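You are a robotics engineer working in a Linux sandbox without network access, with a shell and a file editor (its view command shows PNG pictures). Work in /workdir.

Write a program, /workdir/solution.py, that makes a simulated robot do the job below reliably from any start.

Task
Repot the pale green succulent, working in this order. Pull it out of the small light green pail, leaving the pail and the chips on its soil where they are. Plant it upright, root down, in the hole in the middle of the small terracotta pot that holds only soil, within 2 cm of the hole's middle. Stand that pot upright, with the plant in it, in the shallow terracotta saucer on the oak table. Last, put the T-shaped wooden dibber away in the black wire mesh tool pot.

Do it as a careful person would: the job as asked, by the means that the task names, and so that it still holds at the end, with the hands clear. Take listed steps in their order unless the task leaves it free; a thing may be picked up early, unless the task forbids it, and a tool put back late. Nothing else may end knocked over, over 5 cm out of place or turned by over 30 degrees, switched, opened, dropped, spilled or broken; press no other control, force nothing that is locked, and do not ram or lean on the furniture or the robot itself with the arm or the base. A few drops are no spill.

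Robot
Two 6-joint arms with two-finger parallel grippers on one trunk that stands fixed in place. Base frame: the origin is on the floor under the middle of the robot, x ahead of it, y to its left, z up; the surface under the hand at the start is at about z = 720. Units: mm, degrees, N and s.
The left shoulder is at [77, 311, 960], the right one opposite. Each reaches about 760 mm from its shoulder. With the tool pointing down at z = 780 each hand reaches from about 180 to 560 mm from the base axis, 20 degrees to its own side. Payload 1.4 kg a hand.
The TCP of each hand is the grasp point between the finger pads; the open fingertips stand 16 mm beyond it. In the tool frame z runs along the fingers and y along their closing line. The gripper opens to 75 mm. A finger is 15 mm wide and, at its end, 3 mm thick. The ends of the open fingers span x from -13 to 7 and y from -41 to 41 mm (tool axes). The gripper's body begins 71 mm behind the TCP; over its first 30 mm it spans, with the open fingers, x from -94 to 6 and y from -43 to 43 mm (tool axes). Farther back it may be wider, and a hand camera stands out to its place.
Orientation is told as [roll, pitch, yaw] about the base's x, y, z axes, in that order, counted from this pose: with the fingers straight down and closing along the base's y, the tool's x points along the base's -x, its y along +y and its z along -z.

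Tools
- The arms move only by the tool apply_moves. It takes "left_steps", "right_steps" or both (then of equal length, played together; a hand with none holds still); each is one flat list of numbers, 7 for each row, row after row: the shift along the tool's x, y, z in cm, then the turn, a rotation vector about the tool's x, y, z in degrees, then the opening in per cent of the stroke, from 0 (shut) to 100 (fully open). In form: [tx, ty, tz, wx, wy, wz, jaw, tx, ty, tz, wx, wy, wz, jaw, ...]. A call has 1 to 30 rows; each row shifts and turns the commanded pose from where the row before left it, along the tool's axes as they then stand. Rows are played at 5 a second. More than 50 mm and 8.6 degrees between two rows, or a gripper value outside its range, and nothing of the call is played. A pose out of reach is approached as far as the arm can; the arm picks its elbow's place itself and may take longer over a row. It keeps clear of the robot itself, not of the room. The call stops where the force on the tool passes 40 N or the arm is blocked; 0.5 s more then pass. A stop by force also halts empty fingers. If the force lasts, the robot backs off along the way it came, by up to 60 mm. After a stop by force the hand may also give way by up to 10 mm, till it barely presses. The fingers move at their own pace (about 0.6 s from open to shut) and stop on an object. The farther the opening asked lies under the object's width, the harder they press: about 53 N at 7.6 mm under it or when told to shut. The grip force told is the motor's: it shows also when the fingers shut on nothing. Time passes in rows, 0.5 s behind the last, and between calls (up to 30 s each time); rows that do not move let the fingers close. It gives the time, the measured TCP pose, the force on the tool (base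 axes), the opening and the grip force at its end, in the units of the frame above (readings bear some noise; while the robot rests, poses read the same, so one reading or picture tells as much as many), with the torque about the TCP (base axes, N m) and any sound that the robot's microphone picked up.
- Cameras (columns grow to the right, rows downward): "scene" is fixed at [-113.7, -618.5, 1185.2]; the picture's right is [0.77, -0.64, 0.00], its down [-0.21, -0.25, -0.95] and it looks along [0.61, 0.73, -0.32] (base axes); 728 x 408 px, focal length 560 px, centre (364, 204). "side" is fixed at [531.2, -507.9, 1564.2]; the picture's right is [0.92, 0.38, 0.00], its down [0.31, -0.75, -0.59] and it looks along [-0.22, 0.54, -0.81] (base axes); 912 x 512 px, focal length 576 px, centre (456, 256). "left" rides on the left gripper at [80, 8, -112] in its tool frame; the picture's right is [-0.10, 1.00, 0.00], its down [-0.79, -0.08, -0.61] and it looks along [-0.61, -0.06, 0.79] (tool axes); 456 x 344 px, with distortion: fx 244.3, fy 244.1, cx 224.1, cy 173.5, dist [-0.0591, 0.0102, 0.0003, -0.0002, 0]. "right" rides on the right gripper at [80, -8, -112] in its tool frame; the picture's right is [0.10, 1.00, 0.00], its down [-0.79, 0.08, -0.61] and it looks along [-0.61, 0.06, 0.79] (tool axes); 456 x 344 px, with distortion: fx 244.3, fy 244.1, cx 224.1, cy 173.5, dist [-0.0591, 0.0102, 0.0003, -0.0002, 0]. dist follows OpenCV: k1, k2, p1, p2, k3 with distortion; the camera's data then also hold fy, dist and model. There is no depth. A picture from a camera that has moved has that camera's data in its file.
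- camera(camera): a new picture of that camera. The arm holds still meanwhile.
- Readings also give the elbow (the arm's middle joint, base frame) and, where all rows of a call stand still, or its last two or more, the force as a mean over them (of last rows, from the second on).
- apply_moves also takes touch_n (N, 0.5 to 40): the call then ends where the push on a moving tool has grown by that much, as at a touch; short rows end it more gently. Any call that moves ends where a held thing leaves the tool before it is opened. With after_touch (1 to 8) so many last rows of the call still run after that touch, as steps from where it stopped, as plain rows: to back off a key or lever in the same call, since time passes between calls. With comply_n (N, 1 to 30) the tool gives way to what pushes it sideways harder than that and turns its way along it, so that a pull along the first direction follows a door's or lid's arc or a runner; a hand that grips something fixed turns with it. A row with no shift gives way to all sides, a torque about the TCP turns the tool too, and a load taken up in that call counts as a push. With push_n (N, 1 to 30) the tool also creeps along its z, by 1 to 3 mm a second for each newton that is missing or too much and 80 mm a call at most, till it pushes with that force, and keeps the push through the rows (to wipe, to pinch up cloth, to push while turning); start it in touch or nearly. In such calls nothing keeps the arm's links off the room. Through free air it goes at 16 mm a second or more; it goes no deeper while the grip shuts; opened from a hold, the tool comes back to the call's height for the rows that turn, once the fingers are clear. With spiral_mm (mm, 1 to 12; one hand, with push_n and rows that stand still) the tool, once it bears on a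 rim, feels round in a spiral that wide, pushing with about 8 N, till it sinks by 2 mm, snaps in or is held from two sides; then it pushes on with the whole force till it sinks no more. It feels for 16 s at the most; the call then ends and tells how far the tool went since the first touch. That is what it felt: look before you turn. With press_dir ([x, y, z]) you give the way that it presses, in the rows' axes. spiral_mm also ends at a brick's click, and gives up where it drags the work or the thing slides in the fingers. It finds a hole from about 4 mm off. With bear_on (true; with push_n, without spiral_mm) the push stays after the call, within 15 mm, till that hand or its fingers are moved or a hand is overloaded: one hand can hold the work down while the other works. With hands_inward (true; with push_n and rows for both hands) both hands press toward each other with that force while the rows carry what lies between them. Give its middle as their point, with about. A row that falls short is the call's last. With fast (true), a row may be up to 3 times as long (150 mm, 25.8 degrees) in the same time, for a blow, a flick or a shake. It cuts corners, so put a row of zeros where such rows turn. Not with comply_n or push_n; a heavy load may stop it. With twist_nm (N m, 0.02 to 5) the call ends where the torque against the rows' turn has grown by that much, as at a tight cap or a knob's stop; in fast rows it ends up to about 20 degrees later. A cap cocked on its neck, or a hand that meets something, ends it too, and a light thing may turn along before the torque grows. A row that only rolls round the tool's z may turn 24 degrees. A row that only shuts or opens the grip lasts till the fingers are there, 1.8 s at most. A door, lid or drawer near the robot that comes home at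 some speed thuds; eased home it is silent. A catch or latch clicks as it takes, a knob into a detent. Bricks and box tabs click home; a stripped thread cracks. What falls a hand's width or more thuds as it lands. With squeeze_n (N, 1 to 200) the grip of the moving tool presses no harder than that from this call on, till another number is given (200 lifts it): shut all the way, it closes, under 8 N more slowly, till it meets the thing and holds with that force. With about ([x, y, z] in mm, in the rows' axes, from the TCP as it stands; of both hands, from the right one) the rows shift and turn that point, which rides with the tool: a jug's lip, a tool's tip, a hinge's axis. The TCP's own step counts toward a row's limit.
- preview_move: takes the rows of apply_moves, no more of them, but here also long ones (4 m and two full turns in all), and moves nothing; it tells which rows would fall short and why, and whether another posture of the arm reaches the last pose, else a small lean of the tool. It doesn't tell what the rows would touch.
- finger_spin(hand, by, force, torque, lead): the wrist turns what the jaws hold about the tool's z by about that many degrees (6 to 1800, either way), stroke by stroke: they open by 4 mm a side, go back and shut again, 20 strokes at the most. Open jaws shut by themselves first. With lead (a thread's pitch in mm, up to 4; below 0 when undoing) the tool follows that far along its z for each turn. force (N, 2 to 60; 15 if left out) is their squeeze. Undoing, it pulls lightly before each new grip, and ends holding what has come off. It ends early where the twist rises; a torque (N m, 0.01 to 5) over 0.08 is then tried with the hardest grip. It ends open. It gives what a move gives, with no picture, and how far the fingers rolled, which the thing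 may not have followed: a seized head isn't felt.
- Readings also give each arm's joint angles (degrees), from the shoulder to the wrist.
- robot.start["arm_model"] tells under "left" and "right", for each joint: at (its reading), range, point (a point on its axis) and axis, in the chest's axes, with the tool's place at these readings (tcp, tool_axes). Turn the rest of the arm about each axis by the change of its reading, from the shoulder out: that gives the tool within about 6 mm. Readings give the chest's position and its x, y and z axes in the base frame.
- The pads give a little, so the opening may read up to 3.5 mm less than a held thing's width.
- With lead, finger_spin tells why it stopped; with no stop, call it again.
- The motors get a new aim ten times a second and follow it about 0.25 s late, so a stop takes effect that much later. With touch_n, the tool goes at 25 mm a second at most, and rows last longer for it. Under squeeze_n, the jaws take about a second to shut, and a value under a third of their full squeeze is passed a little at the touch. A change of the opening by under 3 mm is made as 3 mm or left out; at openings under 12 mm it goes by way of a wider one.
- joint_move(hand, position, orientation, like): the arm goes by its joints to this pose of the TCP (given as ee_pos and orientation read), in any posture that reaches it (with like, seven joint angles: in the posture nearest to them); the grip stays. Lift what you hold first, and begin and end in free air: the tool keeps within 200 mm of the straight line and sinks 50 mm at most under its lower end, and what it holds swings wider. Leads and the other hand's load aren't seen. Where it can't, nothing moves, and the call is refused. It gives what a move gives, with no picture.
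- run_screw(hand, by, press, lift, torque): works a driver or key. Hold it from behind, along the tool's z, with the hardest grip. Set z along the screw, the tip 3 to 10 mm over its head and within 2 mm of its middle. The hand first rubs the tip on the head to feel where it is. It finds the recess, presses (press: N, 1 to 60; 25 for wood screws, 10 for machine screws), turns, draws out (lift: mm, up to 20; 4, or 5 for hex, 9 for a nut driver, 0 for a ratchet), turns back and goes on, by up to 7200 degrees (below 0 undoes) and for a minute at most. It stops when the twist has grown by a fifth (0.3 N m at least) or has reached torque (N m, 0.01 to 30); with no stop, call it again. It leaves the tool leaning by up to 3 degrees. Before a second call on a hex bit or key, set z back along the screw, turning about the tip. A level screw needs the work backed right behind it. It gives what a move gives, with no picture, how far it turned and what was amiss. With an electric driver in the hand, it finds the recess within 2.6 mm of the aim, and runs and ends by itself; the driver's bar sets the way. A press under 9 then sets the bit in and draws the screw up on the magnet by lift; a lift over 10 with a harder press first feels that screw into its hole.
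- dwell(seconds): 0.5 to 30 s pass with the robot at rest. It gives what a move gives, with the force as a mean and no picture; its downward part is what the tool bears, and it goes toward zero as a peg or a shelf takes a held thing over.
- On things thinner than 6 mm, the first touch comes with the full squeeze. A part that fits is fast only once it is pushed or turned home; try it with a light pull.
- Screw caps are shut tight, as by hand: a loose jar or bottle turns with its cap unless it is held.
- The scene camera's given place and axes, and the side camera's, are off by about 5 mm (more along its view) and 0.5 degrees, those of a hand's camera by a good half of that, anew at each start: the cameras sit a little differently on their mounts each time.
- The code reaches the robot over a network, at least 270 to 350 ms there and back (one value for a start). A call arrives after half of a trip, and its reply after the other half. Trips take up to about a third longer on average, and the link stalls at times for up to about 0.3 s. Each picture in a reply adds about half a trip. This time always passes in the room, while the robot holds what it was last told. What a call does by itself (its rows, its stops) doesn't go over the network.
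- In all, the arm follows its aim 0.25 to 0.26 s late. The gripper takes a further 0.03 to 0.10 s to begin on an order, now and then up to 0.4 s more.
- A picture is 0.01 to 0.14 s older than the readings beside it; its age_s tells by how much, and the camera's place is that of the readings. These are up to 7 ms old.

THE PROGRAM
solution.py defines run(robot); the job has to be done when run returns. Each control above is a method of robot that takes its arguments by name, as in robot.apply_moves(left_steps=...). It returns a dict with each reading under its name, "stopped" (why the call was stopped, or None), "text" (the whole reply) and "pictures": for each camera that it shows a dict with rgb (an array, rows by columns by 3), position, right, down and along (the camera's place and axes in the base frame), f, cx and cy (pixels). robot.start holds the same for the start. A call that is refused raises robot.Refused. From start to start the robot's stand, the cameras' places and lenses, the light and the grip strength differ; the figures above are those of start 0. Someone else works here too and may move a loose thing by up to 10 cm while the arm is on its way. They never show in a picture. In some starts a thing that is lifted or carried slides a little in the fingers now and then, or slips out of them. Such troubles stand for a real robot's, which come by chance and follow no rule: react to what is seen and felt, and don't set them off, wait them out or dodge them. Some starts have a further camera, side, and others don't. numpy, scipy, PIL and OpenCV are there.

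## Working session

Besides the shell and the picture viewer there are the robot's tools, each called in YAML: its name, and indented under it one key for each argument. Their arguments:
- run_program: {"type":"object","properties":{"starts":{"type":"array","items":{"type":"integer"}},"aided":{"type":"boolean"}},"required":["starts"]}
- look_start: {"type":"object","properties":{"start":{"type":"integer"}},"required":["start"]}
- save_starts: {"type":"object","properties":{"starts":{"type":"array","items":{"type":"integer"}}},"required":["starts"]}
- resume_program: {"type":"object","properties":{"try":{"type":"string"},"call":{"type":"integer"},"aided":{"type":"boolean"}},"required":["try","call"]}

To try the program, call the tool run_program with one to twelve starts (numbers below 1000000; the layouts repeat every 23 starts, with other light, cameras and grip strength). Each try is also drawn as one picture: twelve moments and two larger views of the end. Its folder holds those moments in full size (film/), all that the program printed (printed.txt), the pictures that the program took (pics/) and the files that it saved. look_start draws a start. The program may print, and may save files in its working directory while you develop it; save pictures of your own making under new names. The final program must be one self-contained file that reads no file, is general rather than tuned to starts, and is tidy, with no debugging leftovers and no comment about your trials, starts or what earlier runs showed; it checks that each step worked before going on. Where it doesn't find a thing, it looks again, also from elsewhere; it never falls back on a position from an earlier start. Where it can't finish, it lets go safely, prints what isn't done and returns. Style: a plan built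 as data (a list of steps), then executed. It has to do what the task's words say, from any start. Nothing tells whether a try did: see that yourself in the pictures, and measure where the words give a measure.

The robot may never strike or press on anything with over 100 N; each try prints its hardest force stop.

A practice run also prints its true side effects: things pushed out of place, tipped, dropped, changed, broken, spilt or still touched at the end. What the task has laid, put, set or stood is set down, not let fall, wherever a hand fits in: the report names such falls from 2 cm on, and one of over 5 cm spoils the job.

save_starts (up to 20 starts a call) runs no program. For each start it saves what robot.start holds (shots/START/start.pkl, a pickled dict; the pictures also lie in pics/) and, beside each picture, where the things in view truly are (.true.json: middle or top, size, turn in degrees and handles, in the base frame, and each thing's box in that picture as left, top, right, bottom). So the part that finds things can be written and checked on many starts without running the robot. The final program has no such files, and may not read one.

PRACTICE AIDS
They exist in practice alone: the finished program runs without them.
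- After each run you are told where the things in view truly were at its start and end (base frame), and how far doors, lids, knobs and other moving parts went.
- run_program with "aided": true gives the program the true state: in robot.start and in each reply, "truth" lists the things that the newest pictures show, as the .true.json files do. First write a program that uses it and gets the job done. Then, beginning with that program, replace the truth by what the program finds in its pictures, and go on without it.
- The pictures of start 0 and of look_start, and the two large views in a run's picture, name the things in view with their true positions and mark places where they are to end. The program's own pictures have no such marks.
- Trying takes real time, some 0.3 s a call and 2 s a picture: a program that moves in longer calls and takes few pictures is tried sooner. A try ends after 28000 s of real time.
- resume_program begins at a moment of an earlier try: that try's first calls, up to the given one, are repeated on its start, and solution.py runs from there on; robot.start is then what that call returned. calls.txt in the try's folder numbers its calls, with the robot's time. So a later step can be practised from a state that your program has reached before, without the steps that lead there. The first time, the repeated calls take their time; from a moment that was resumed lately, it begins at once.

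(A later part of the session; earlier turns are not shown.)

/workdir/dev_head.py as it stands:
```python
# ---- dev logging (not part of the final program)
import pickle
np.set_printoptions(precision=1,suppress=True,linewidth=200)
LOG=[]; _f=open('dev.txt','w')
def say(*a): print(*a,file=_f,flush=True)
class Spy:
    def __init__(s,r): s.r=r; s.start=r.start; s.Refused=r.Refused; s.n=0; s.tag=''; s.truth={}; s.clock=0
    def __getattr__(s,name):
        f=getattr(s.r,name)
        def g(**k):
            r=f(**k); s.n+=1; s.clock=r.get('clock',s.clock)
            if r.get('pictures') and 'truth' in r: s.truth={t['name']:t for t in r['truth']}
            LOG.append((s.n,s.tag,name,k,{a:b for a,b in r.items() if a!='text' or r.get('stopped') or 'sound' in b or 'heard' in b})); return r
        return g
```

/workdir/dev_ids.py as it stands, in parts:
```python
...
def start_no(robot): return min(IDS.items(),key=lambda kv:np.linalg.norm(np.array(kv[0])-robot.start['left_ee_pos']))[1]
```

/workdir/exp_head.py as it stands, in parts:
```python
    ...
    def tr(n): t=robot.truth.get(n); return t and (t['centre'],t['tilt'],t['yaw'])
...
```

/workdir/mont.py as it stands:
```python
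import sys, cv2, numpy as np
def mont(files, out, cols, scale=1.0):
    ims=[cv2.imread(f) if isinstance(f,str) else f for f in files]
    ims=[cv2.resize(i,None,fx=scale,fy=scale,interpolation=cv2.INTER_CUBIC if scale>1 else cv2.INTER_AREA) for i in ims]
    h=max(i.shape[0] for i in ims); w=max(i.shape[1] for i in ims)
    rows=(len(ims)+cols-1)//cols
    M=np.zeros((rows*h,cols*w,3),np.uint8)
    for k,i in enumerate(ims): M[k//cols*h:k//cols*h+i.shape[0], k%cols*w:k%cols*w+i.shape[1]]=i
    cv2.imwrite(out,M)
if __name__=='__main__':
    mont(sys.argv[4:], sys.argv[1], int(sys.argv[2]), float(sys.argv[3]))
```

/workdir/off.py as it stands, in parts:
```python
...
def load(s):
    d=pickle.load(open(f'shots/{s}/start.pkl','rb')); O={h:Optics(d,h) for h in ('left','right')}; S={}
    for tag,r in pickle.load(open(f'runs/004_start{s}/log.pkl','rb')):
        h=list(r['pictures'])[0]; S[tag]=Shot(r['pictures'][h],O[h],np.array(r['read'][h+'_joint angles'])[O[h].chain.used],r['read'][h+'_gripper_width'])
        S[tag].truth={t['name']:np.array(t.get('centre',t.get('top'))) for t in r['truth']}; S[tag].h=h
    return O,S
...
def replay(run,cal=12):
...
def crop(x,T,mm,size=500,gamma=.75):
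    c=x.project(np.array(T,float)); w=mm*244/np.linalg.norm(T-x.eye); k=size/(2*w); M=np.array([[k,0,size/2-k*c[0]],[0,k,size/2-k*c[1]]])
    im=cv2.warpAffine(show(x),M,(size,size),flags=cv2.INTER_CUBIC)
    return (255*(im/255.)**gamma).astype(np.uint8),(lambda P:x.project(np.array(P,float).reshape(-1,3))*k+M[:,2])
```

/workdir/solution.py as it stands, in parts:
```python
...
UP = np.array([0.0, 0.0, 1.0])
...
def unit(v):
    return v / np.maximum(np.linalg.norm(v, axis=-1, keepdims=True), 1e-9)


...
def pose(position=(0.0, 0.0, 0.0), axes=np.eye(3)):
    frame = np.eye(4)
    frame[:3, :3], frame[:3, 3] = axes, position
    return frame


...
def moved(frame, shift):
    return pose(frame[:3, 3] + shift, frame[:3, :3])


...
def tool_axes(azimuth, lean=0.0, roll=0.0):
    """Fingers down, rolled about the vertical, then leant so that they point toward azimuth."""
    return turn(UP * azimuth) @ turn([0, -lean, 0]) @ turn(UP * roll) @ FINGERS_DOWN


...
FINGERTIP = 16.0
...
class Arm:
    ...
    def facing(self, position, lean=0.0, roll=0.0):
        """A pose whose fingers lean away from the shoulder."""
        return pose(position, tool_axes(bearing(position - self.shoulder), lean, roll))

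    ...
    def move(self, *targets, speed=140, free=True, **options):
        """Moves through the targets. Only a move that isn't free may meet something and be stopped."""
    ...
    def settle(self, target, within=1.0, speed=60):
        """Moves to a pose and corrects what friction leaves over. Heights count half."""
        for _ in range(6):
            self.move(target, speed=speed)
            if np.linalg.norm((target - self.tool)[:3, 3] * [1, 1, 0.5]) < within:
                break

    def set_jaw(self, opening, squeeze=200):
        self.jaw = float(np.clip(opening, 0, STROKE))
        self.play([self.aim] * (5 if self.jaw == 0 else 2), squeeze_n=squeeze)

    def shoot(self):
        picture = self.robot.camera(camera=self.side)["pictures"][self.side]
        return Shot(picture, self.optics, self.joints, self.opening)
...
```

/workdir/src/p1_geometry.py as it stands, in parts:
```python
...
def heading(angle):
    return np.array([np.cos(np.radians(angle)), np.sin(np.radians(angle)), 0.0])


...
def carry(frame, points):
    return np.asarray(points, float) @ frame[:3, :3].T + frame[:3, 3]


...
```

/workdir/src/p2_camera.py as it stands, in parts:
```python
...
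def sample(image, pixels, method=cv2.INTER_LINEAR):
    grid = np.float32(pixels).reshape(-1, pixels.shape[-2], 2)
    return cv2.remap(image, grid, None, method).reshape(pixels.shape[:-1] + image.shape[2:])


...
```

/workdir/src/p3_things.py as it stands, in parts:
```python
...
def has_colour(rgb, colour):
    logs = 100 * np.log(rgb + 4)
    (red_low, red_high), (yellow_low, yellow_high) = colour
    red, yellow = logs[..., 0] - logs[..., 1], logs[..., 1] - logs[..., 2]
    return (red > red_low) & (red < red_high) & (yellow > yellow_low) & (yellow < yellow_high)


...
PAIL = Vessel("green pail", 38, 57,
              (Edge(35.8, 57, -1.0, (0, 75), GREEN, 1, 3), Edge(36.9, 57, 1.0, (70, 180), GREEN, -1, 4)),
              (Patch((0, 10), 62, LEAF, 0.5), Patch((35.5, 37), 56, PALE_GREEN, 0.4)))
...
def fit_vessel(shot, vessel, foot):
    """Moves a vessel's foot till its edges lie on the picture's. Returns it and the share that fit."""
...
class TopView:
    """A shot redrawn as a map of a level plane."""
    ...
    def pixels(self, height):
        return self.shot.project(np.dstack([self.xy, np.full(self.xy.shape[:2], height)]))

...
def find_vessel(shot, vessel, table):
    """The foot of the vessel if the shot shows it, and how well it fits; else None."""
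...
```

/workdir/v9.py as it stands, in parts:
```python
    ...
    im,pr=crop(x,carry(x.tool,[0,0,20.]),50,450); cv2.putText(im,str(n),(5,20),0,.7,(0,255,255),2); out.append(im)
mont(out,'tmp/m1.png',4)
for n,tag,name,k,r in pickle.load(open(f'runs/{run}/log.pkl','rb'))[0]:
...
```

run_program:
  starts: [2,5,8,11]
  aided: true

```text
start 2: the program ran to its end; ended at 162 s after 110 calls; force stops 0; side effects: pale echeveria is still touched; picture: runs/010_start2/film.png
truly, at the start (base frame, mm): green pail middle [500.0, 200.0, 752.0], turned -90.0 degrees; pale green succulent middle [497.0, 199.0, 773.0], turned -90.0 degrees; planting hole in the small terracotta pot top [350.0, 0.0, 749.0], turned -90.0 degrees; small terracotta pot middle [350.0, 0.0, 753.0], turned -90.0 degrees; plant saucer middle [290.0, -160.0, 734.0], turned -90.0 degrees; wooden dibber middle [430.0, -127.0, 726.0], turned -90.0 degrees; wire mesh tool pot middle [520.0, -200.0, 769.0], turned -90.0 degrees; white planted pot middle [477.0, 108.0, 784.0], turned -90.0 degrees; round terracotta planter middle [574.0, 17.0, 795.0], turned -90.0 degrees; coir tuft middle [515.0, 224.0, 771.0], turned 173.0 degrees; lime succulent middle [639.0, 617.0, 893.0], turned -90.0 degrees; dry leaf middle [589.0, -110.0, 722.0], turned -54.0 degrees; leaf brush middle [445.0, -360.0, 725.0], turned -87.0 degrees; black glazed pot middle [640.0, 620.0, 866.0], turned -90.0 degrees; pebble middle [584.0, 249.0, 800.0], turned -168.0 degrees
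truly, at the end (base frame, mm): green pail middle [501.0, 200.0, 752.0], turned -90.0 degrees; pale green succulent middle [345.0, 2.0, 795.0], turned -137.0 degrees; planting hole in the small terracotta pot top [350.0, 0.0, 749.0], turned -90.0 degrees; small terracotta pot middle [350.0, 0.0, 753.0], turned -90.0 degrees; plant saucer middle [290.0, -160.0, 734.0], turned -90.0 degrees; wooden dibber middle [430.0, -127.0, 726.0], turned -90.0 degrees; wire mesh tool pot middle [520.0, -200.0, 769.0], turned -90.0 degrees; white planted pot middle [477.0, 108.0, 784.0], turned -90.0 degrees; round terracotta planter middle [574.0, 17.0, 795.0], turned -90.0 degrees; dry leaf middle [589.0, -110.0, 722.0], turned -54.0 degrees; coir tuft middle [515.0, 224.0, 771.0], turned 173.0 degrees; red-edged succulent middle [586.0, 203.0, 809.0], turned -90.0 degrees; frilled terracotta pot middle [591.0, 202.0, 767.0], turned -90.0 degrees; leaf brush middle [445.0, -360.0, 725.0], turned -87.0 degrees; bark chip middle [628.0, 176.0, 799.0], turned 155.0 degrees; pebble middle [635.0, 183.0, 800.0], turned 175.0 degrees

start 5: the program ran to its end; ended at 208 s after 143 calls; force stops 0; side effects: none; picture: runs/010_start5/film.png
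truly, at the start (base frame, mm): green pail middle [500.0, 200.0, 752.0], turned -90.0 degrees; pale green succulent middle [497.0, 200.0, 773.0], turned -90.0 degrees; planting hole in the small terracotta pot top [350.0, 0.0, 749.0], turned -90.0 degrees; small terracotta pot middle [350.0, 0.0, 753.0], turned -90.0 degrees; plant saucer middle [290.0, -160.0, 734.0], turned -90.0 degrees; wooden dibber middle [430.0, -127.0, 726.0], turned -90.0 degrees; wire mesh tool pot middle [520.0, -200.0, 769.0], turned -90.0 degrees; white planted pot middle [477.0, 108.0, 784.0], turned -90.0 degrees; round terracotta planter middle [573.0, 17.0, 795.0], turned -90.0 degrees; lime succulent middle [639.0, 618.0, 893.0], turned -90.0 degrees; coir tuft middle [515.0, 224.0, 771.0], turned 173.0 degrees; black glazed pot middle [640.0, 620.0, 866.0], turned -90.0 degrees; dry leaf middle [589.0, -110.0, 722.0], turned -54.0 degrees; leaf brush middle [445.0, -360.0, 725.0], turned -87.0 degrees
truly, at the end (base frame, mm): green pail middle [502.0, 199.0, 752.0], turned -88.0 degrees; pale green succulent middle [499.0, 199.0, 773.0], turned -88.0 degrees; planting hole in the small terracotta pot top [350.0, 0.0, 749.0], turned -90.0 degrees; small terracotta pot middle [350.0, 0.0, 753.0], turned -90.0 degrees; plant saucer middle [290.0, -160.0, 734.0], turned -90.0 degrees; wooden dibber middle [430.0, -127.0, 726.0], turned -90.0 degrees; wire mesh tool pot middle [520.0, -200.0, 769.0], turned -90.0 degrees; white planted pot middle [477.0, 108.0, 784.0], turned -90.0 degrees; round terracotta planter middle [573.0, 17.0, 795.0], turned -90.0 degrees; dry leaf middle [589.0, -110.0, 722.0], turned -54.0 degrees; coir tuft middle [517.0, 221.0, 771.0], turned 176.0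 degrees; red-edged succulent middle [586.0, 203.0, 809.0], turned -90.0 degrees; leaf brush middle [445.0, -360.0, 725.0], turned -87.0 degrees; frilled terracotta pot middle [591.0, 202.0, 767.0], turned -90.0 degrees; bark chip middle [628.0, 176.0, 799.0], turned 155.0 degrees; bare-root green succulent middle [497.0, -399.0, 727.0], turned -85.0 degrees

start 8: the program ran to its end; ended at 196 s after 131 calls; force stops 0; side effects: bark was pushed out of place; pale echeveria is still touched; picture: runs/010_start8/film.png
truly, at the start (base frame, mm): green pail middle [500.0, 200.0, 752.0], turned -90.0 degrees; pale green succulent middle [497.0, 200.0, 773.0], turned -90.0 degrees; planting hole in the small terracotta pot top [350.0, 0.0, 749.0], turned -90.0 degrees; small terracotta pot middle [350.0, 0.0, 753.0], turned -90.0 degrees; plant saucer middle [290.0, -160.0, 734.0], turned -90.0 degrees; wooden dibber middle [430.0, -127.0, 726.0], turned -90.0 degrees; wire mesh tool pot middle [520.0, -200.0, 769.0], turned -90.0 degrees; white planted pot middle [477.0, 108.0, 784.0], turned -90.0 degrees; round terracotta planter middle [573.0, 17.0, 795.0], turned -90.0 degrees; lime succulent middle [639.0, 618.0, 893.0], turned -90.0 degrees; dry leaf middle [589.0, -110.0, 722.0], turned -54.0 degrees; leaf brush middle [445.0, -360.0, 725.0], turned -87.0 degrees; black glazed pot middle [640.0, 620.0, 866.0], turned -90.0 degrees
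truly, at the end (base frame, mm): green pail middle [499.0, 201.0, 752.0], turned -91.0 degrees; pale green succulent middle [348.0, -2.0, 791.0], turned -156.0 degrees; planting hole in the small terracotta pot top [350.0, 1.0, 749.0], turned -90.0 degrees; small terracotta pot middle [350.0, 1.0, 753.0], turned -90.0 degrees; plant saucer middle [290.0, -160.0, 734.0], turned -90.0 degrees; wooden dibber middle [430.0, -127.0, 726.0], turned -90.0 degrees; wire mesh tool pot middle [520.0, -200.0, 769.0], turned -90.0 degrees; white planted pot middle [477.0, 108.0, 784.0], turned -90.0 degrees; round terracotta planter middle [573.0, 17.0, 795.0], turned -90.0 degrees; dry leaf middle [589.0, -110.0, 722.0], turned -54.0 degrees; red-edged succulent middle [586.0, 203.0, 809.0], turned -90.0 degrees; frilled terracotta pot middle [591.0, 202.0, 767.0], turned -90.0 degrees; leaf brush middle [445.0, -360.0, 725.0], turned -87.0 degrees; bare-root green succulent middle [497.0, -399.0, 727.0], turned -85.0 degrees; copper-glazed pot middle [687.0, 93.0, 774.0], turned -90.0 degrees; white-edged spiky succulent middle [693.0, 90.0, 827.0], turned -90.0 degrees

start 11: the program ran to its end; ended at 162 s after 114 calls; force stops 0; side effects: pale echeveria is still touched; picture: runs/010_start11/film.png
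truly, at the start (base frame, mm): green pail middle [500.0, 200.0, 752.0], turned -90.0 degrees; pale green succulent middle [497.0, 199.0, 773.0], turned -90.0 degrees; planting hole in the small terracotta pot top [350.0, 0.0, 749.0], turned -90.0 degrees; small terracotta pot middle [350.0, 0.0, 753.0], turned -90.0 degrees; plant saucer middle [290.0, -160.0, 734.0], turned -90.0 degrees; wooden dibber middle [430.0, -127.0, 726.0], turned -90.0 degrees; wire mesh tool pot middle [520.0, -200.0, 769.0], turned -90.0 degrees; round terracotta planter middle [574.0, 17.0, 795.0], turned -90.0 degrees; leaf brush middle [445.0, -360.0, 725.0], turned -87.0 degrees; white planted pot middle [477.0, 108.0, 784.0], turned -90.0 degrees; dry leaf middle [589.0, -110.0, 722.0], turned -54.0 degrees; bare-root green succulent middle [496.0, -399.0, 727.0], turned -85.0 degrees; coir tuft middle [515.0, 224.0, 771.0], turned 173.0 degrees; lime succulent middle [639.0, 617.0, 893.0], turned -90.0 degrees; pebble middle [551.0, 230.0, 801.0], turned -119.0 degrees; black glazed pot middle [640.0, 620.0, 866.0], turned -90.0 degrees
truly, at the end (base frame, mm): green pail middle [500.0, 203.0, 752.0], turned -94.0 degrees; pale green succulent middle [351.0, -3.0, 790.0], turned -153.0 degrees; planting hole in the small terracotta pot top [350.0, 0.0, 749.0], turned -90.0 degrees; small terracotta pot middle [350.0, 0.0, 753.0], turned -90.0 degrees; plant saucer middle [290.0, -160.0, 734.0], turned -90.0 degrees; wooden dibber middle [430.0, -127.0, 726.0], turned -90.0 degrees; wire mesh tool pot middle [520.0, -200.0, 769.0], turned -90.0 degrees; white planted pot middle [477.0, 108.0, 784.0], turned -90.0 degrees; round terracotta planter middle [574.0, 17.0, 795.0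], turned -90.0 degrees; dry leaf middle [589.0, -110.0, 722.0], turned -54.0 degrees; coir tuft middle [516.0, 226.0, 771.0], turned 171.0 degrees; pebble middle [551.0, 230.0, 801.0], turned -119.0 degrees; red-edged succulent middle [586.0, 203.0, 809.0], turned -90.0 degrees; frilled terracotta pot middle [591.0, 202.0, 767.0], turned -90.0 degrees; leaf brush middle [445.0, -360.0, 725.0], turned -87.0 degrees; bark chip middle [628.0, 176.0, 799.0], turned 155.0 degrees
```

```bash
cd /workdir; for s in 2 5 8 11; do echo == $s; sed -n '/^AZ/,$p' runs/010_start$s/dev.txt | cut -c1-170; done
```

```text
== 2
AZ -4 8
down [-0.9 -0.2 -1.4] ([497.0, 199.0, 773.0], 0, -90.0) ([500.0, 200.0, 752.0], 0, -90.0)
grip 48.6 [-0.4  1.1 -2. ] ([497.0, 200.0, 773.0], 0, -90.0) ([500.0, 200.0, 752.0], 0, -90.0)
up 48.6 ([498.0, 200.0, 815.0], 1, -90.0) ([501.0, 200.0, 752.0], 0, -90.0)
pot [346.4  -2.9 720.3] (array([347. ,  -2.8, 720.3]), np.float64(0.9512195121951219)) ([350.0, 0.0, 753.0], 0, -90.0) ([350.0, -2.0, 827.0], 3, -132.0)
(0, 0) [ 0.2  0.4 62.4] [-1.7 -0.4 48.5] 48.3 ([351.0, -3.0, 791.0], 3, -132.0) None
(1.5, 0) [ 2.1 -0.2 62. ] [-0.5 -0.3 48. ] 48.3 ([351.0, -3.0, 790.0], 3, -133.0) None
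(-1.5, 0) [-2.1  0.3 61.4] [-3.2 -0.9 47.7] 48.0 ([350.0, -2.0, 790.0], 3, -132.0) None
(0, 1.5) [-0.2  1.2 61.9] [-0.8  2.4 48.8] 48.0 ([353.0, -2.0, 791.0], 4, -132.0) None
(0, -1.5) [ 0.7 -1.8 61.7] [ 6.1 -1.4 55.8] 48.0 ([353.0, -7.0, 799.0], 8, -134.0) None
(3, 0) [ 1.2 -0.1 60.8] [ 8.5 -0.4 53.5] 47.7 ([354.0, -6.0, 797.0], 17, -135.0) None
(-3, 0) [-3.3 -0.4 61.6] [ 1.8 -0.4 52.6] 47.7 ([348.0, -1.0, 797.0], 25, -136.0) None
(0, 3) [ 0.9  3.3 63.4] [ 2.9  2.6 50.6] 47.7 ([349.0, 2.0, 796.0], 31, -137.0) None
(0, -3) [-0.9 -3.1 61.7] [-2.8 -2.8 49.9] 47.7 ([343.0, 2.0, 795.0], 34, -137.0) None
(0, 0) [-0.4 -0.  61. ] [-0.5  0.6 49.6] 47.4 ([345.0, 2.0, 795.0], 34, -137.0) None
== 5
AZ 8 8
down [ 1.5 -2.5 12.2] ([499.0, 196.0, 774.0], 3, -89.0) ([502.0, 198.0, 754.0], 3, -89.0)
grip 33.5 [ 2.3 -8.2 11.8] ([499.0, 199.0, 773.0], 0, -89.0) ([503.0, 200.0, 752.0], 0, -89.0)
up 0.0 ([499.0, 199.0, 773.0], 0, -88.0) ([502.0, 199.0, 752.0], 0, -88.0)
pot [345.3  -3.  720.7] (array([346.6,  -3.4, 720.7]), np.float64(0.9512195121951219)) ([350.0, 0.0, 753.0], 0, -90.0) ([499.0, 199.0, 773.0], 0, -88.0)
(0, 0) [ 0.3 -0.  62.5] [-12.2   4.5  33.5] 0.0 ([499.0, 199.0, 773.0], 0, -88.0) None
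(1.5, 0) [ 7.  -1.8 64.3] [-4.   5.3 37.5] 0.0 ([499.0, 199.0, 773.0], 0, -88.0) None
(-1.5, 0) [-0.1 -0.9 61.7] [-8.2  6.2 36.9] 0.0 ([499.0, 199.0, 773.0], 0, -88.0) None
(0, 1.5) [-0.6  7.  63.1] [-6.2  1.3 38.3] 0.0 ([499.0, 199.0, 773.0], 0, -88.0) None
(0, -1.5) [-3.1 -1.5 54.1] [-5.3  4.9 40.4] 0.0 ([499.0, 199.0, 773.0], 0, -88.0) None
(3, 0) [ 2.2  5.7 61.3] [-1.5  0.3 41.5] 0.0 ([499.0, 199.0, 773.0], 0, -88.0) None
(-3, 0) [-4.6  4.8 62.3] [-6.9  0.2 43. ] 0.0 ([499.0, 199.0, 773.0], 0, -88.0) None
(0, 3) [-0.1  3.2 61.4] [-2.6  3.  47.1] 0.0 ([499.0, 199.0, 773.0], 0, -88.0) None
(0, -3) [-0.6 -3.  61.2] [-1.3 -3.7 48. ] 0.0 ([499.0, 199.0, 773.0], 0, -88.0) None
(0, 0) [-1.6 -0.1 60.6] [-1.9  0.1 48.2] 0.0 ([499.0, 199.0, 773.0], 0, -88.0) None
== 8
AZ 18 8
down [-0.9  0.  -0.4] ([497.0, 200.0, 773.0], 0, -90.0) ([500.0, 200.0, 752.0], 0, -90.0)
grip 44.9 [-1.3 -0.4 -2.5] ([496.0, 201.0, 773.0], 0, -91.0) ([500.0, 200.0, 752.0], 0, -90.0)
up 44.9 ([497.0, 201.0, 814.0], 0, -91.0) ([499.0, 201.0, 752.0], 0, -91.0)
pot [345.2  -1.9 719.2] (array([345.8,  -1.5, 719.2]), np.float64(0.9024390243902439)) ([350.0, 0.0, 753.0], 0, -90.0) ([349.0, -2.0, 827.0], 1, -156.0)
(0, 0) [ 0.6 -0.2 62. ] [ 0.7 -0.3 49.7] 44.9 ([350.0, -4.0, 792.0], 1, -156.0) None
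(1.5, 0) [ 0.8 -0.  61.2] [ 1.5 -0.2 50. ] 44.9 ([351.0, -4.0, 792.0], 1, -156.0) None
(-1.5, 0) [-1.3  0.3 62.7] [-2.2  0.2 56.6] 44.9 ([349.0, -1.0, 799.0], 1, -156.0) None
(0, 1.5) [ 0.2  0.8 62. ] [-0.9  0.3 48.7] 44.5 ([350.0, -2.0, 791.0], 1, -156.0) None
(0, -1.5) [ 0.  -2.3 62.2] [-0.4 -2.3 48.7] 44.5 ([349.0, -3.0, 791.0], 1, -156.0) None
(3, 0) [ 2.6  0.5 61.6] [ 2.6  0.1 49.1] 44.5 ([352.0, -4.0, 792.0], 1, -156.0) None
(-3, 0) [-3.7 -0.1 62.7] [-2.1  0.  56.9] 44.5 ([349.0, -1.0, 799.0], 1, -156.0) None
(0, 3) [ 0.7  2.4 62.8] [ 1.1  2.  56.3] 44.5 ([352.0, -2.0, 799.0], 1, -156.0) None
(0, -3) [ 1.2 -1.9 63. ] [-0.7 -3.6 48.6] 44.5 ([348.0, -4.0, 791.0], 1, -156.0) None
(0, 0) [ 0.4 -1.  62.4] [-2.1 -0.4 48. ] 44.5 ([348.0, -2.0, 791.0], 1, -156.0) None
== 11
AZ 12 14
down [-0.9 -0.1 -1.1] ([497.0, 199.0, 773.0], 0, -90.0) ([500.0, 200.0, 752.0], 0, -90.0)
grip 44.7 [-0.9  0.1 -2.2] ([497.0, 202.0, 773.0], 0, -94.0) ([501.0, 202.0, 752.0], 0, -94.0)
up 44.7 ([497.0, 202.0, 813.0], 0, -94.0) ([500.0, 203.0, 752.0], 0, -94.0)
pot [344.2  -3.1 720.6] (array([344.8,  -3.3, 720.6]), np.float64(0.9024390243902439)) ([350.0, 0.0, 753.0], 0, -90.0) ([351.0, -2.0, 827.0], 1, -153.0)
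(0, 0) [-1.   0.2 61.9] [-1.1 -0.  47.7] 44.7 ([351.0, -3.0, 790.0], 1, -153.0) None
(1.5, 0) [ 1.7  0.2 63. ] [ 0.7 -0.7 49.8] 44.7 ([353.0, -4.0, 792.0], 1, -153.0) None
(-1.5, 0) [-1.4 -0.7 62.2] [-2.2  0.2 49.3] 44.7 ([350.0, -2.0, 791.0], 1, -153.0) None
(0, 1.5) [ 0.3  1.6 61.9] [ 0.8  1.2 56.8] 44.7 ([353.0, -3.0, 799.0], 1, -153.0) None
(0, -1.5) [ 0.8 -1.4 62.6] [-1.6 -1.8 49.4] 44.7 ([350.0, -3.0, 791.0], 1, -153.0) None
(3, 0) [ 2.3 -0.  62.2] [ 2.3 -0.2 56.9] 44.7 ([354.0, -5.0, 799.0], 1, -153.0) None
(-3, 0) [-2.9 -0.7 61.3] [-2.7 -0.1 49.7] 44.7 ([350.0, -2.0, 792.0], 0, -153.0) None
(0, 3) [ 1.1  3.1 62.5] [ 0.6  2.8 56.6] 44.7 ([354.0, -2.0, 800.0], 1, -152.0) None
(0, -3) [ 0.3 -2.6 62.1] [-1.6 -4.  48.6] 44.7 ([349.0, -5.0, 791.0], 0, -153.0) None
(0, 0) [-0.8 -0.  62.2] [-0.4 -0.9 48. ] 44.7 ([351.0, -3.0, 790.0], 1, -153.0) None
```

```bash
cd /workdir
cat > v11.py <<'EOF'
from off import *
out=[]
for run in ('010_start8','010_start11','010_start5'):
    O,S,table=replay(run); pickle.dump((O,S,table),open(f'tmp/{run}.pkl','wb'))
    for n,x in list(S.items())[13:17]:
        im,pr=crop(x,carry(x.tool,[0,0,20.]),45,450); cv2.putText(im,run[4:]+' %d'%n,(5,20),0,.7,(0,255,255),2); out.append(im)
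    print(run,table,O['left'].mount_shift,[(n,find_vessel(x,PAIL,table)) for n,x in list(S.items())[12:15]])
mont(out,'tmp/m1.png',4)
EOF
rm -f tmp/m1.png; python3 v11.py
```

```text
010_start8 719.200935086431 [  0.4  -2.1   1.3] [(29, (array([495.5, 201.6, 719.2]), np.float64(0.8108108108108109))), (37, (array([495.6, 199.7, 719.2]), np.float64(0.8484848484848485))), (39, (array([494.7, 199.6, 719.2]), np.float64(0.6177606177606177)))]
010_start11 720.6097847728182 [ -2.3  -0.9  -2.9] [(29, (array([494.3, 200.5, 720.6]), np.float64(0.8108108108108109))), (32, (array([493.5, 198.3, 720.6]), np.float64(0.828125))), (34, (array([493.4, 197.9, 720.6]), np.float64(0.7335907335907337)))]
010_start5 720.6793222225731 [  0.2   1.0  -0.9] [(29, (array([495.2, 201.9, 720.7]), np.float64(0.7972972972972973))), (33, (array([494.3, 198.6, 720.7]), np.float64(0.8))), (40, (array([494.1, 196.1, 720.7]), np.float64(0.8)))]
```

View /workdir/tmp/m1.png

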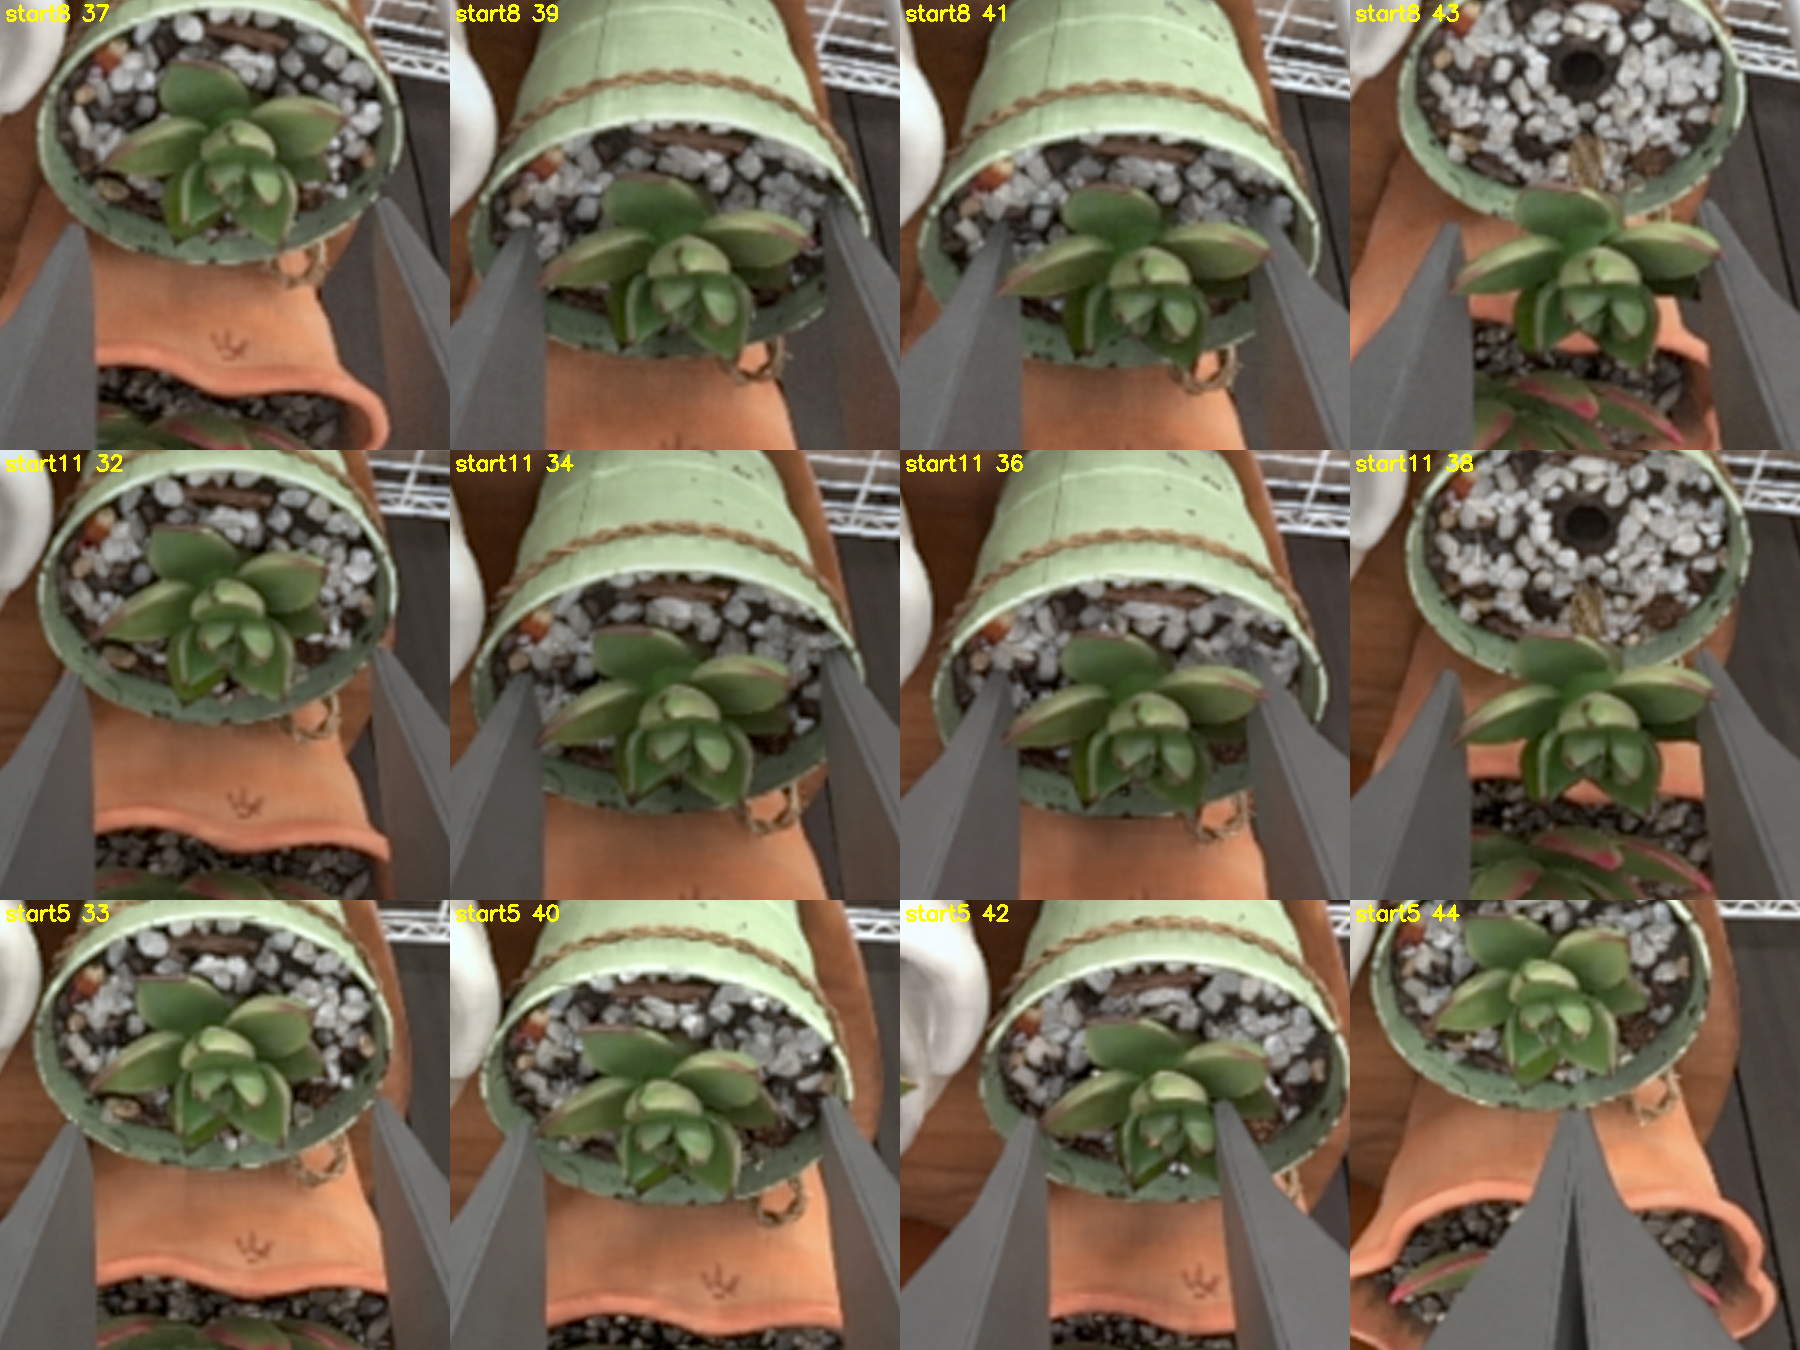

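```bash
cd /workdir && python3 - <<'EOF'
import pickle,numpy as np
LOG,st=pickle.load(open('runs/010_start8/log.pkl','rb')); first=None
for n,tag,name,k,r in LOG:
    if name=='camera' and n in (29,37,39,41,43,45):
        print(n,[(t['name'][:4],[int(t['centre'][0]-500),int(t['centre'][1]-200),int(t['centre'][2]-720)],int(t['yaw']))+((t['size'],t['foot_top_z'][1]) if n==29 else ()) for t in r['truth'] if 'centre' in t and np.hypot(t['centre'][0]-500,t['centre'][1]-200)<40 and t['size'][0]<40])
for s in (0,3):
    print([(t['centre'],t['yaw']) for tag,r in pickle.load(open(f'runs/004_start{s}/log.pkl','rb')) for t in r['truth'] if t['name']=='small terracotta pot' and tag=='pot2'])
EOF
```

```text
29 [('bark', [-27, -1, 51], -101, [19.0, 4.0, 5.0], 773.0), ('bark', [-20, 23, 51], -106, [10.0, 3.0, 4.0], 773.0), ('bark', [-5, 27, 51], -60, [11.0, 4.0, 4.0], 773.0), ('bark', [3, 29, 51], -143, [11.0, 5.0, 4.0], 773.0), ('with', [-17, -26, 51], 155, [10.0, 6.0, 5.0], 773.0), ('coir', [15, 24, 51], 173, [12.0, 10.0, 5.0], 773.0), ('bark', [14, -21, 51], -57, [9.0, 5.0, 4.0], 773.0)]
37 [('bark', [-27, -1, 51], -101), ('with', [-17, -26, 51], 155), ('bark', [-20, 23, 51], -106), ('bark', [3, 29, 51], -143), ('coir', [15, 24, 51], 173), ('bark', [13, -28, 51], -125), ('bark', [26, -14, 51], -121)]
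39 [('bark', [-27, -1, 51], -99), ('bark', [-20, 23, 51], -104), ('with', [-17, -26, 51], 155), ('bark', [3, 29, 51], -142), ('coir', [15, 24, 51], 173), ('bark', [26, -13, 51], -123)]
41 [('bark', [-27, -1, 51], -98), ('bark', [-21, 21, 50], -98), ('with', [-17, -26, 51], 154), ('coir', [15, 24, 51], 173), ('bark', [26, -13, 51], -123)]
43 [('bark', [-28, 1, 51], -97), ('with', [-18, -25, 51], 154), ('bark', [-21, 22, 50], -98), ('bark', [-6, 28, 51], -62), ('bark', [13, -20, 51], -59), ('bark', [3, 30, 51], -136), ('bark', [12, -27, 51], -127), ('coir', [14, 25, 51], 173), ('bark', [25, -13, 51], -123)]
[([332.0, -17.0, 753.0], -90.0)]
[([451.0, 5.0, 753.0], -89.0)]
```

```bash
cd /workdir && cat > v12.py <<'EOF'
from off import *
ALL=pickle.load(open('tmp/cal.pkl','rb')); O,S8,table=pickle.load(open('tmp/r8.pkl','rb'))
V=[(S8[n],table,'8/%d'%n) for n in (29,31,33,35)]+[(ALL[s][1]['pail4'],np.median(ALL[s][2][np.abs(ALL[s][2][:,2]-720)<6,2]),'d%d'%s) for s in (0,1,3,10)]
out=[]
for x,table,name in V:
    pail=find_vessel(x,PAIL,table)[0]; tv=TopView(x,pail,36,.4); rgb=sample(x.rgb,tv.pixels(table+64),cv2.INTER_CUBIC).clip(0,255)
    m=has_colour(rgb,((-45,8),(28,120)))&(rgb[...,1]>25); m=cv2.morphologyEx(np.uint8(m),cv2.MORPH_OPEN,cv2.getStructuringElement(2,(5,5)))
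    m&=(np.linalg.norm(tv.xy-pail[:2],axis=-1)<33); lab,n=ndimage.label(m); m=ndimage.binary_fill_holes(lab==1+np.bincount(lab.ravel())[1:].argmax())
    P=tv.xy[m]; c=P.mean(0); W=[]
    for az in range(-50,51,5):
        u=(P-c)@heading(az+90)[:2]; v=(P-c)@heading(az)[:2]; k=np.abs(v)<4; W.append(u[k].max()-u[k].min())
    print(name,c-pail[:2],int(m.sum()*.16),np.round(W).astype(int))
    im=np.uint8(255*(rgb/255)**.75)[...,::-1].copy(); im[m^ndimage.binary_erosion(m)]=(255,0,255); out.append(cv2.resize(np.ascontiguousarray(im[::-1,::-1]),(450,450)))
print(' '*22,np.arange(-50,51,5)); mont(out,'tmp/m1.png',4)
EOF
rm -f tmp/m1.png; python3 v12.py
```

```text
8/29 [ -4.1   0.3] 1254 [47 46 41 38 35 35 38 42 43 45 46 47 47 46 44 41 40 37 38 40 42]
8/31 [ -5.1   0.2] 1232 [40 40 39 38 38 38 42 45 48 49 49 49 47 44 42 43 42 40 40 41 45]
8/33 [ -4.9   0.2] 1230 [41 39 38 39 37 38 42 44 46 48 48 48 48 45 42 42 39 39 39 42 44]
8/35 [ -4.8   0.4] 1279 [47 47 46 44 42 40 39 41 43 45 45 45 45 43 43 43 43 41 44 45 46]
d0 [ -4.8   0.1] 1246 [42 41 39 37 35 38 40 44 46 48 49 49 48 47 43 41 40 39 37 39 42]
d1 [ -4.9   0.2] 1269 [42 40 39 37 38 39 42 45 47 50 51 51 50 49 43 42 40 39 38 38 42]
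d3 [ -5.1   0.1] 1248 [42 40 39 38 36 38 41 44 47 48 49 49 48 47 43 40 40 38 38 39 41]
d10 [ -4.6  -0.3] 1247 [41 40 37 37 35 38 41 44 47 49 50 50 49 48 43 40 39 38 38 40 43]
                       [-50 -45 -40 -35 -30 -25 -20 -15 -10  -5   0   5  10  15  20  25  30  35  40  45  50]
```

View /workdir/tmp/m1.png

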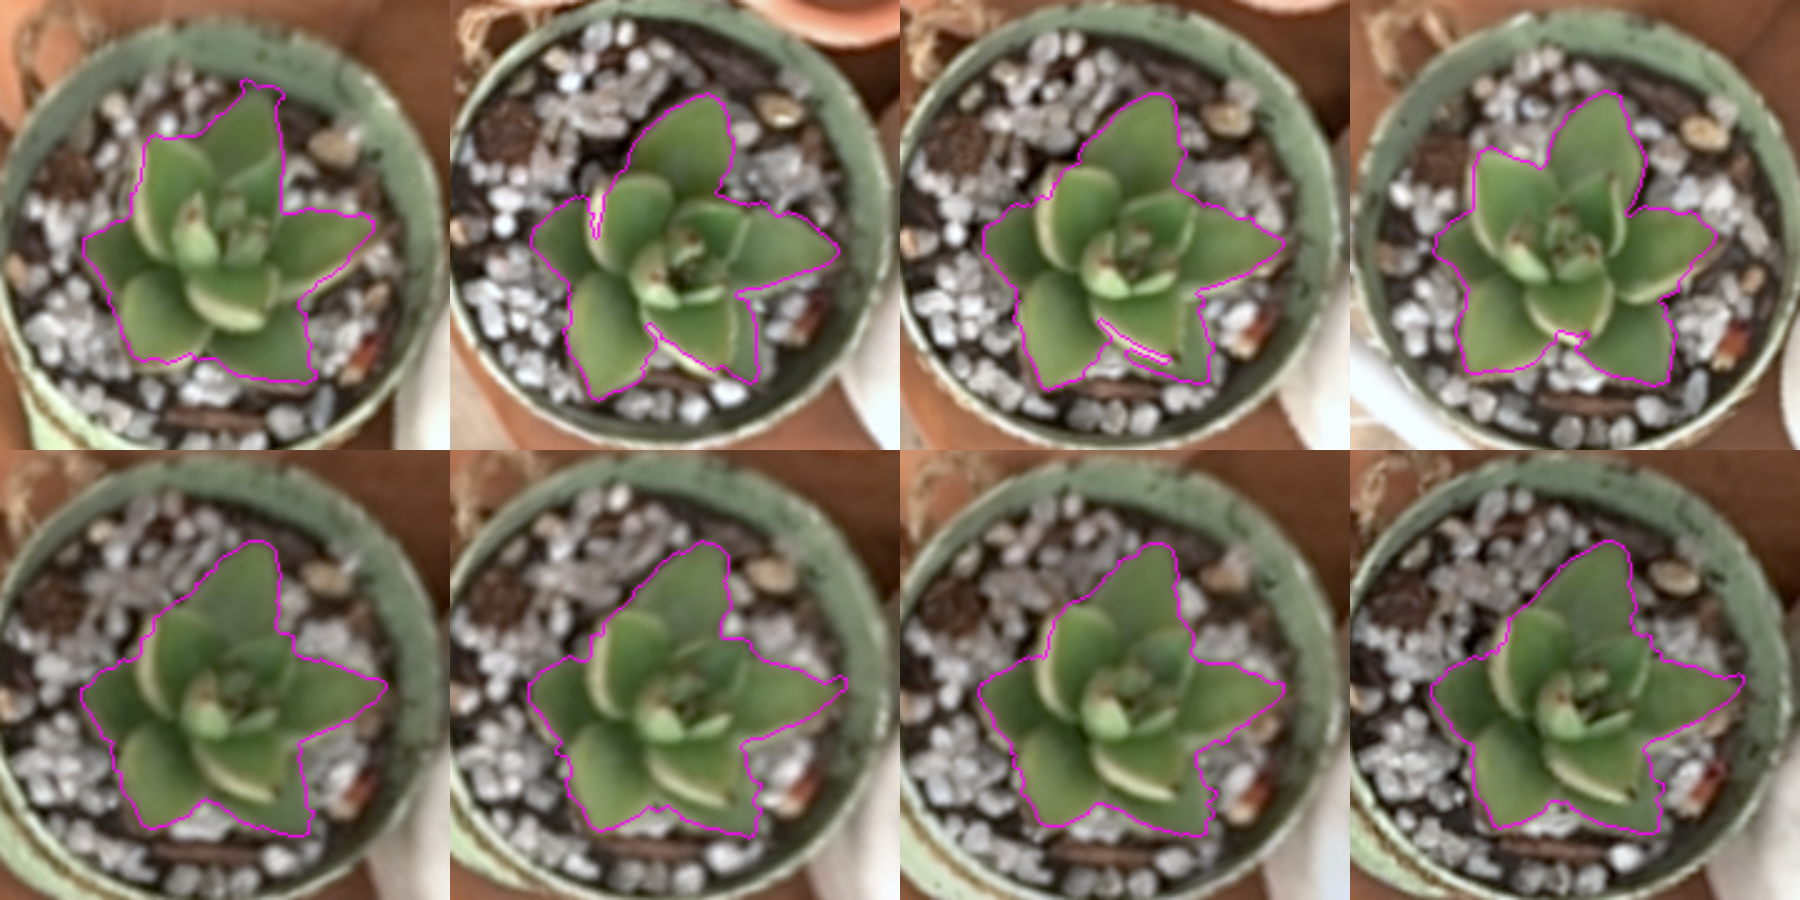

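```bash
cd /workdir && cat > v13.py <<'EOF'
from off import *
ALL=pickle.load(open('tmp/cal.pkl','rb')); O,S8,table=pickle.load(open('tmp/r8.pkl','rb'))
V=[(S8[n],table,'8/%d'%n) for n in (29,31,33,35)]+[(ALL[s][1]['pail4'],np.median(ALL[s][2][np.abs(ALL[s][2][:,2]-720)<6,2]),'d%d'%s) for s in ALL]
R=[pickle.load(open(f'tmp/010_start{s}.pkl','rb')) for s in (5,8,11)]
V+=[(list(S.values())[k],t,'h%d'%k) for O,S,t in R for k in (11,13)]
for x,table,name in V:
    pail=find_vessel(x,PAIL,table)[0]; tv=TopView(x,pail,36,.4); rgb=sample(x.rgb,tv.pixels(table+63),cv2.INTER_CUBIC).clip(0,255)
    m=has_colour(rgb,((-45,8),(28,120)))&(rgb[...,1]>25); m=cv2.morphologyEx(np.uint8(m),cv2.MORPH_OPEN,cv2.getStructuringElement(2,(5,5)))
    m&=(np.linalg.norm(tv.xy-pail[:2],axis=-1)<33); lab,n=ndimage.label(m); m=ndimage.binary_fill_holes(lab==1+np.bincount(lab.ravel())[1:].argmax())
    P=tv.xy[m]; c=P.mean(0); W=[]; A=range(-35,46,4)
    for az in A:
        u=(P-c)@heading(az+90)[:2]; v=(P-c)@heading(az)[:2]; r=[]
        for sg in (1,-1):
            f,mid,b=[(sg*u)[np.abs(v-k)<3.3].max() for k in (-6.6,0,6.6)]; r.append(max(f,mid,b)-min(f,b))
        W.append(min(r))
    print('%5s'%name,c-pail[:2],np.round(W).astype(int),A[8+np.argmin(W[8:])])
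print(np.array(A))
for O,S,t in R:
    L=list(S.values()); print('table %.1f'%t,[fit_vessel(x,PAIL,find_vessel(x,PAIL,t)[0])[0] for x in L[12:15]],'corner z %.1f'%carry(L[15].tool,[7,0,16.])[2])
print([(fit_vessel(S['pail3'],PAIL,find_vessel(S['pail3'],PAIL,720)[0])[0][2]-np.median(P[np.abs(P[:,2]-720)<6,2])).round(1) for s,(O,S,P) in ALL.items()])
EOF
python3 v13.py
```

```text
 8/29 [ -3.4   0.1] [2 0 2 1 3 6 6 7 5 3 3 3 2 2 1 0 1 2 2 1 3] 25
 8/31 [ -5.1  -0.1] [4 1 2 5 4 4 3 3 4 5 4 3 2 1 1 3 4 4 2 0 3] 41
 8/33 [ -4.8  -0.1] [5 2 0 3 5 4 3 3 3 4 4 3 2 1 0 1 2 4 1 1 4] 21
 8/35 [ -4.4   0.5] [2 1 0 1 1 2 3 3 3 4 3 2 0 1 2 3 4 2 1 1 3] 13
   d0 [ -4.5  -0.3] [2 3 0 4 6 7 5 4 2 3 3 3 3 2 1 0 1 2 2 2 3] 25
   d1 [ -4.7  -0.2] [4 2 0 3 6 5 4 2 3 3 4 3 2 1 0 1 2 2 2 1 3] 21
   d2 [ -4.5  -0.1] [2 2 0 4 6 5 5 4 3 4 4 3 2 1 0 1 2 3 3 2 2] 21
   d3 [ -4.8  -0.3] [3 3 1 2 5 6 5 4 3 3 4 4 3 2 1 1 1 2 2 1 3] 25
   d4 [ -3.9  -3.4] [3 3 5 1 1 1 0 1 0 1 1 1 1 1 1 0 1 1 2 2 1] -3
   d5 [ -4.7  -0.3] [4 2 1 2 5 7 4 4 3 3 3 4 3 2 1 1 2 3 2 1 4] 21
   d8 [ -4.7  -0.2] [3 3 1 2 5 5 4 3 3 3 4 3 2 1 0 1 2 2 3 0 2] 41
  d10 [ -4.3  -0.8] [4 2 0 4 6 8 6 4 3 4 4 4 4 2 1 1 2 3 2 1 3] 25
  h11 [ -4.7  -0.0] [1 2 1 2 3 6 5 3 3 4 3 4 3 2 1 0 2 3 2 2 4] 25
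  h13 [ -0.5  -0.5] [6 4 3 1 3 1 3 3 4 4 4 4 2 1 0 1 2 2 3 3 2] 21
  h11 [ -4.4   0.1] [0 1 2 1 4 5 5 4 2 3 3 2 2 1 0 1 2 2 1 2 3] 21
  h13 [ -2.4   1.2] [7 5 4 2 1 0 2 3 3 3 3 1 0 1 2 3 4 4 0 3 1] 13
  h11 [ -4.6   0.0] [1 2 1 2 4 6 6 5 2 2 3 3 2 1 0 1 2 3 2 1 4] 21
  h13 [ -1.3  -0.3] [6 4 3 2 0 0 1 3 4 4 5 3 1 0 1 2 3 4 3 2 1] 17
[-35 -31 -27 -23 -19 -15 -11  -7  -3   1   5   9  13  17  21  25  29  33  37  41  45]
table 720.7 [array([494.6, 202.2, 722.0]), array([493.6, 198.6, 721.4]), array([497.8, 196.1, 717.4])] corner z 784.7
table 719.2 [array([493.6, 202.7, 723.5]), array([492.6, 198.9, 722.3]), array([493.2, 199.2, 720.6])] corner z 768.8
table 720.6 [array([493.5, 201.0, 722.6]), array([493.2, 198.2, 720.8]), array([493.6, 197.9, 720.4])] corner z 770.7
[np.float64(1.2), np.float64(1.3), np.float64(0.6), np.float64(1.8), np.float64(0.7), np.float64(1.5), np.float64(1.8), np.float64(1.8)]
```

```bash
cd /workdir
cat > exp5.py <<'EOF'
    out=unit((pail-L.shoulder)*[1,1,0])
    robot.tag='view'; L.move(L.facing(pail+[0,0,140]-10*out,5,30)); x=L.shoot(); pail=find_vessel(x,PAIL,table)[0]
    for AZ,LEAN,h,df in {5:[(20,15,54,0),(20,15,56,0),(20,15,56,2),(20,15,56,-2),(20,15,58,0),(20,15,60,0)],8:[(14,15,56,0),(26,15,56,0),(20,10,56,0),(20,10,58,0),(26,15,58,0),(26,15,60,0)]}[start_no(robot)]:
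        def grasp(p): return pose(p+[-4.7,0,h]+df*heading(AZ)-2.0*heading(AZ+90)-5*heading(AZ),tool_axes(AZ,LEAN))@pose([-7,0,-FINGERTIP])
        robot.tag='hover'; L.jaw=55; L.move(moved(grasp(pail),45*UP),speed=80); L.move(moved(grasp(pail),24*UP),speed=40); x=L.shoot()
        pail=fit_vessel(x,PAIL,pail)[0]; pail-=[0,0,1.2]; G=grasp(pail)
        robot.tag='grip'; L.settle(moved(G,16*UP),1.2,speed=30); L.move(G,speed=15); e0=(L.tool-G)[:3,3]; L.shoot()
        L.set_jaw(0,10); L.shoot(); w=L.opening; e1=(L.tool-G)[:3,3]; T=L.tool; t0=tr('pale green succulent')
        robot.tag='stress'; L.move(moved(T,30*UP),speed=20,free=False); L.shoot(); t1=tr('pale green succulent'); d=10*heading(AZ+180)
        s=L.move(moved(T,30*UP+d),moved(T,13*UP+d),speed=15,free=False); e2=(L.tool-T)[2,3]; s=s or L.move(moved(T,30*UP+d),speed=20,free=False); L.shoot(); t2=tr('pale green succulent')
        say((AZ,LEAN,h,df),pail,e0,e1,'w',w,L.opening,'stall %.1f'%e2,t0,t1[1:],t2[1:],s)
        if s or t2[1]>4: break
        L.settle(moved(T,28*UP),1,speed=20); L.move(T,speed=15,free=False); L.set_jaw(55); L.move(moved(T,30*UP),speed=40)
EOF
cat src/p*.py dev_head.py dev_ids.py exp_head.py exp5.py > solution.py
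```

```text
(no output)
```

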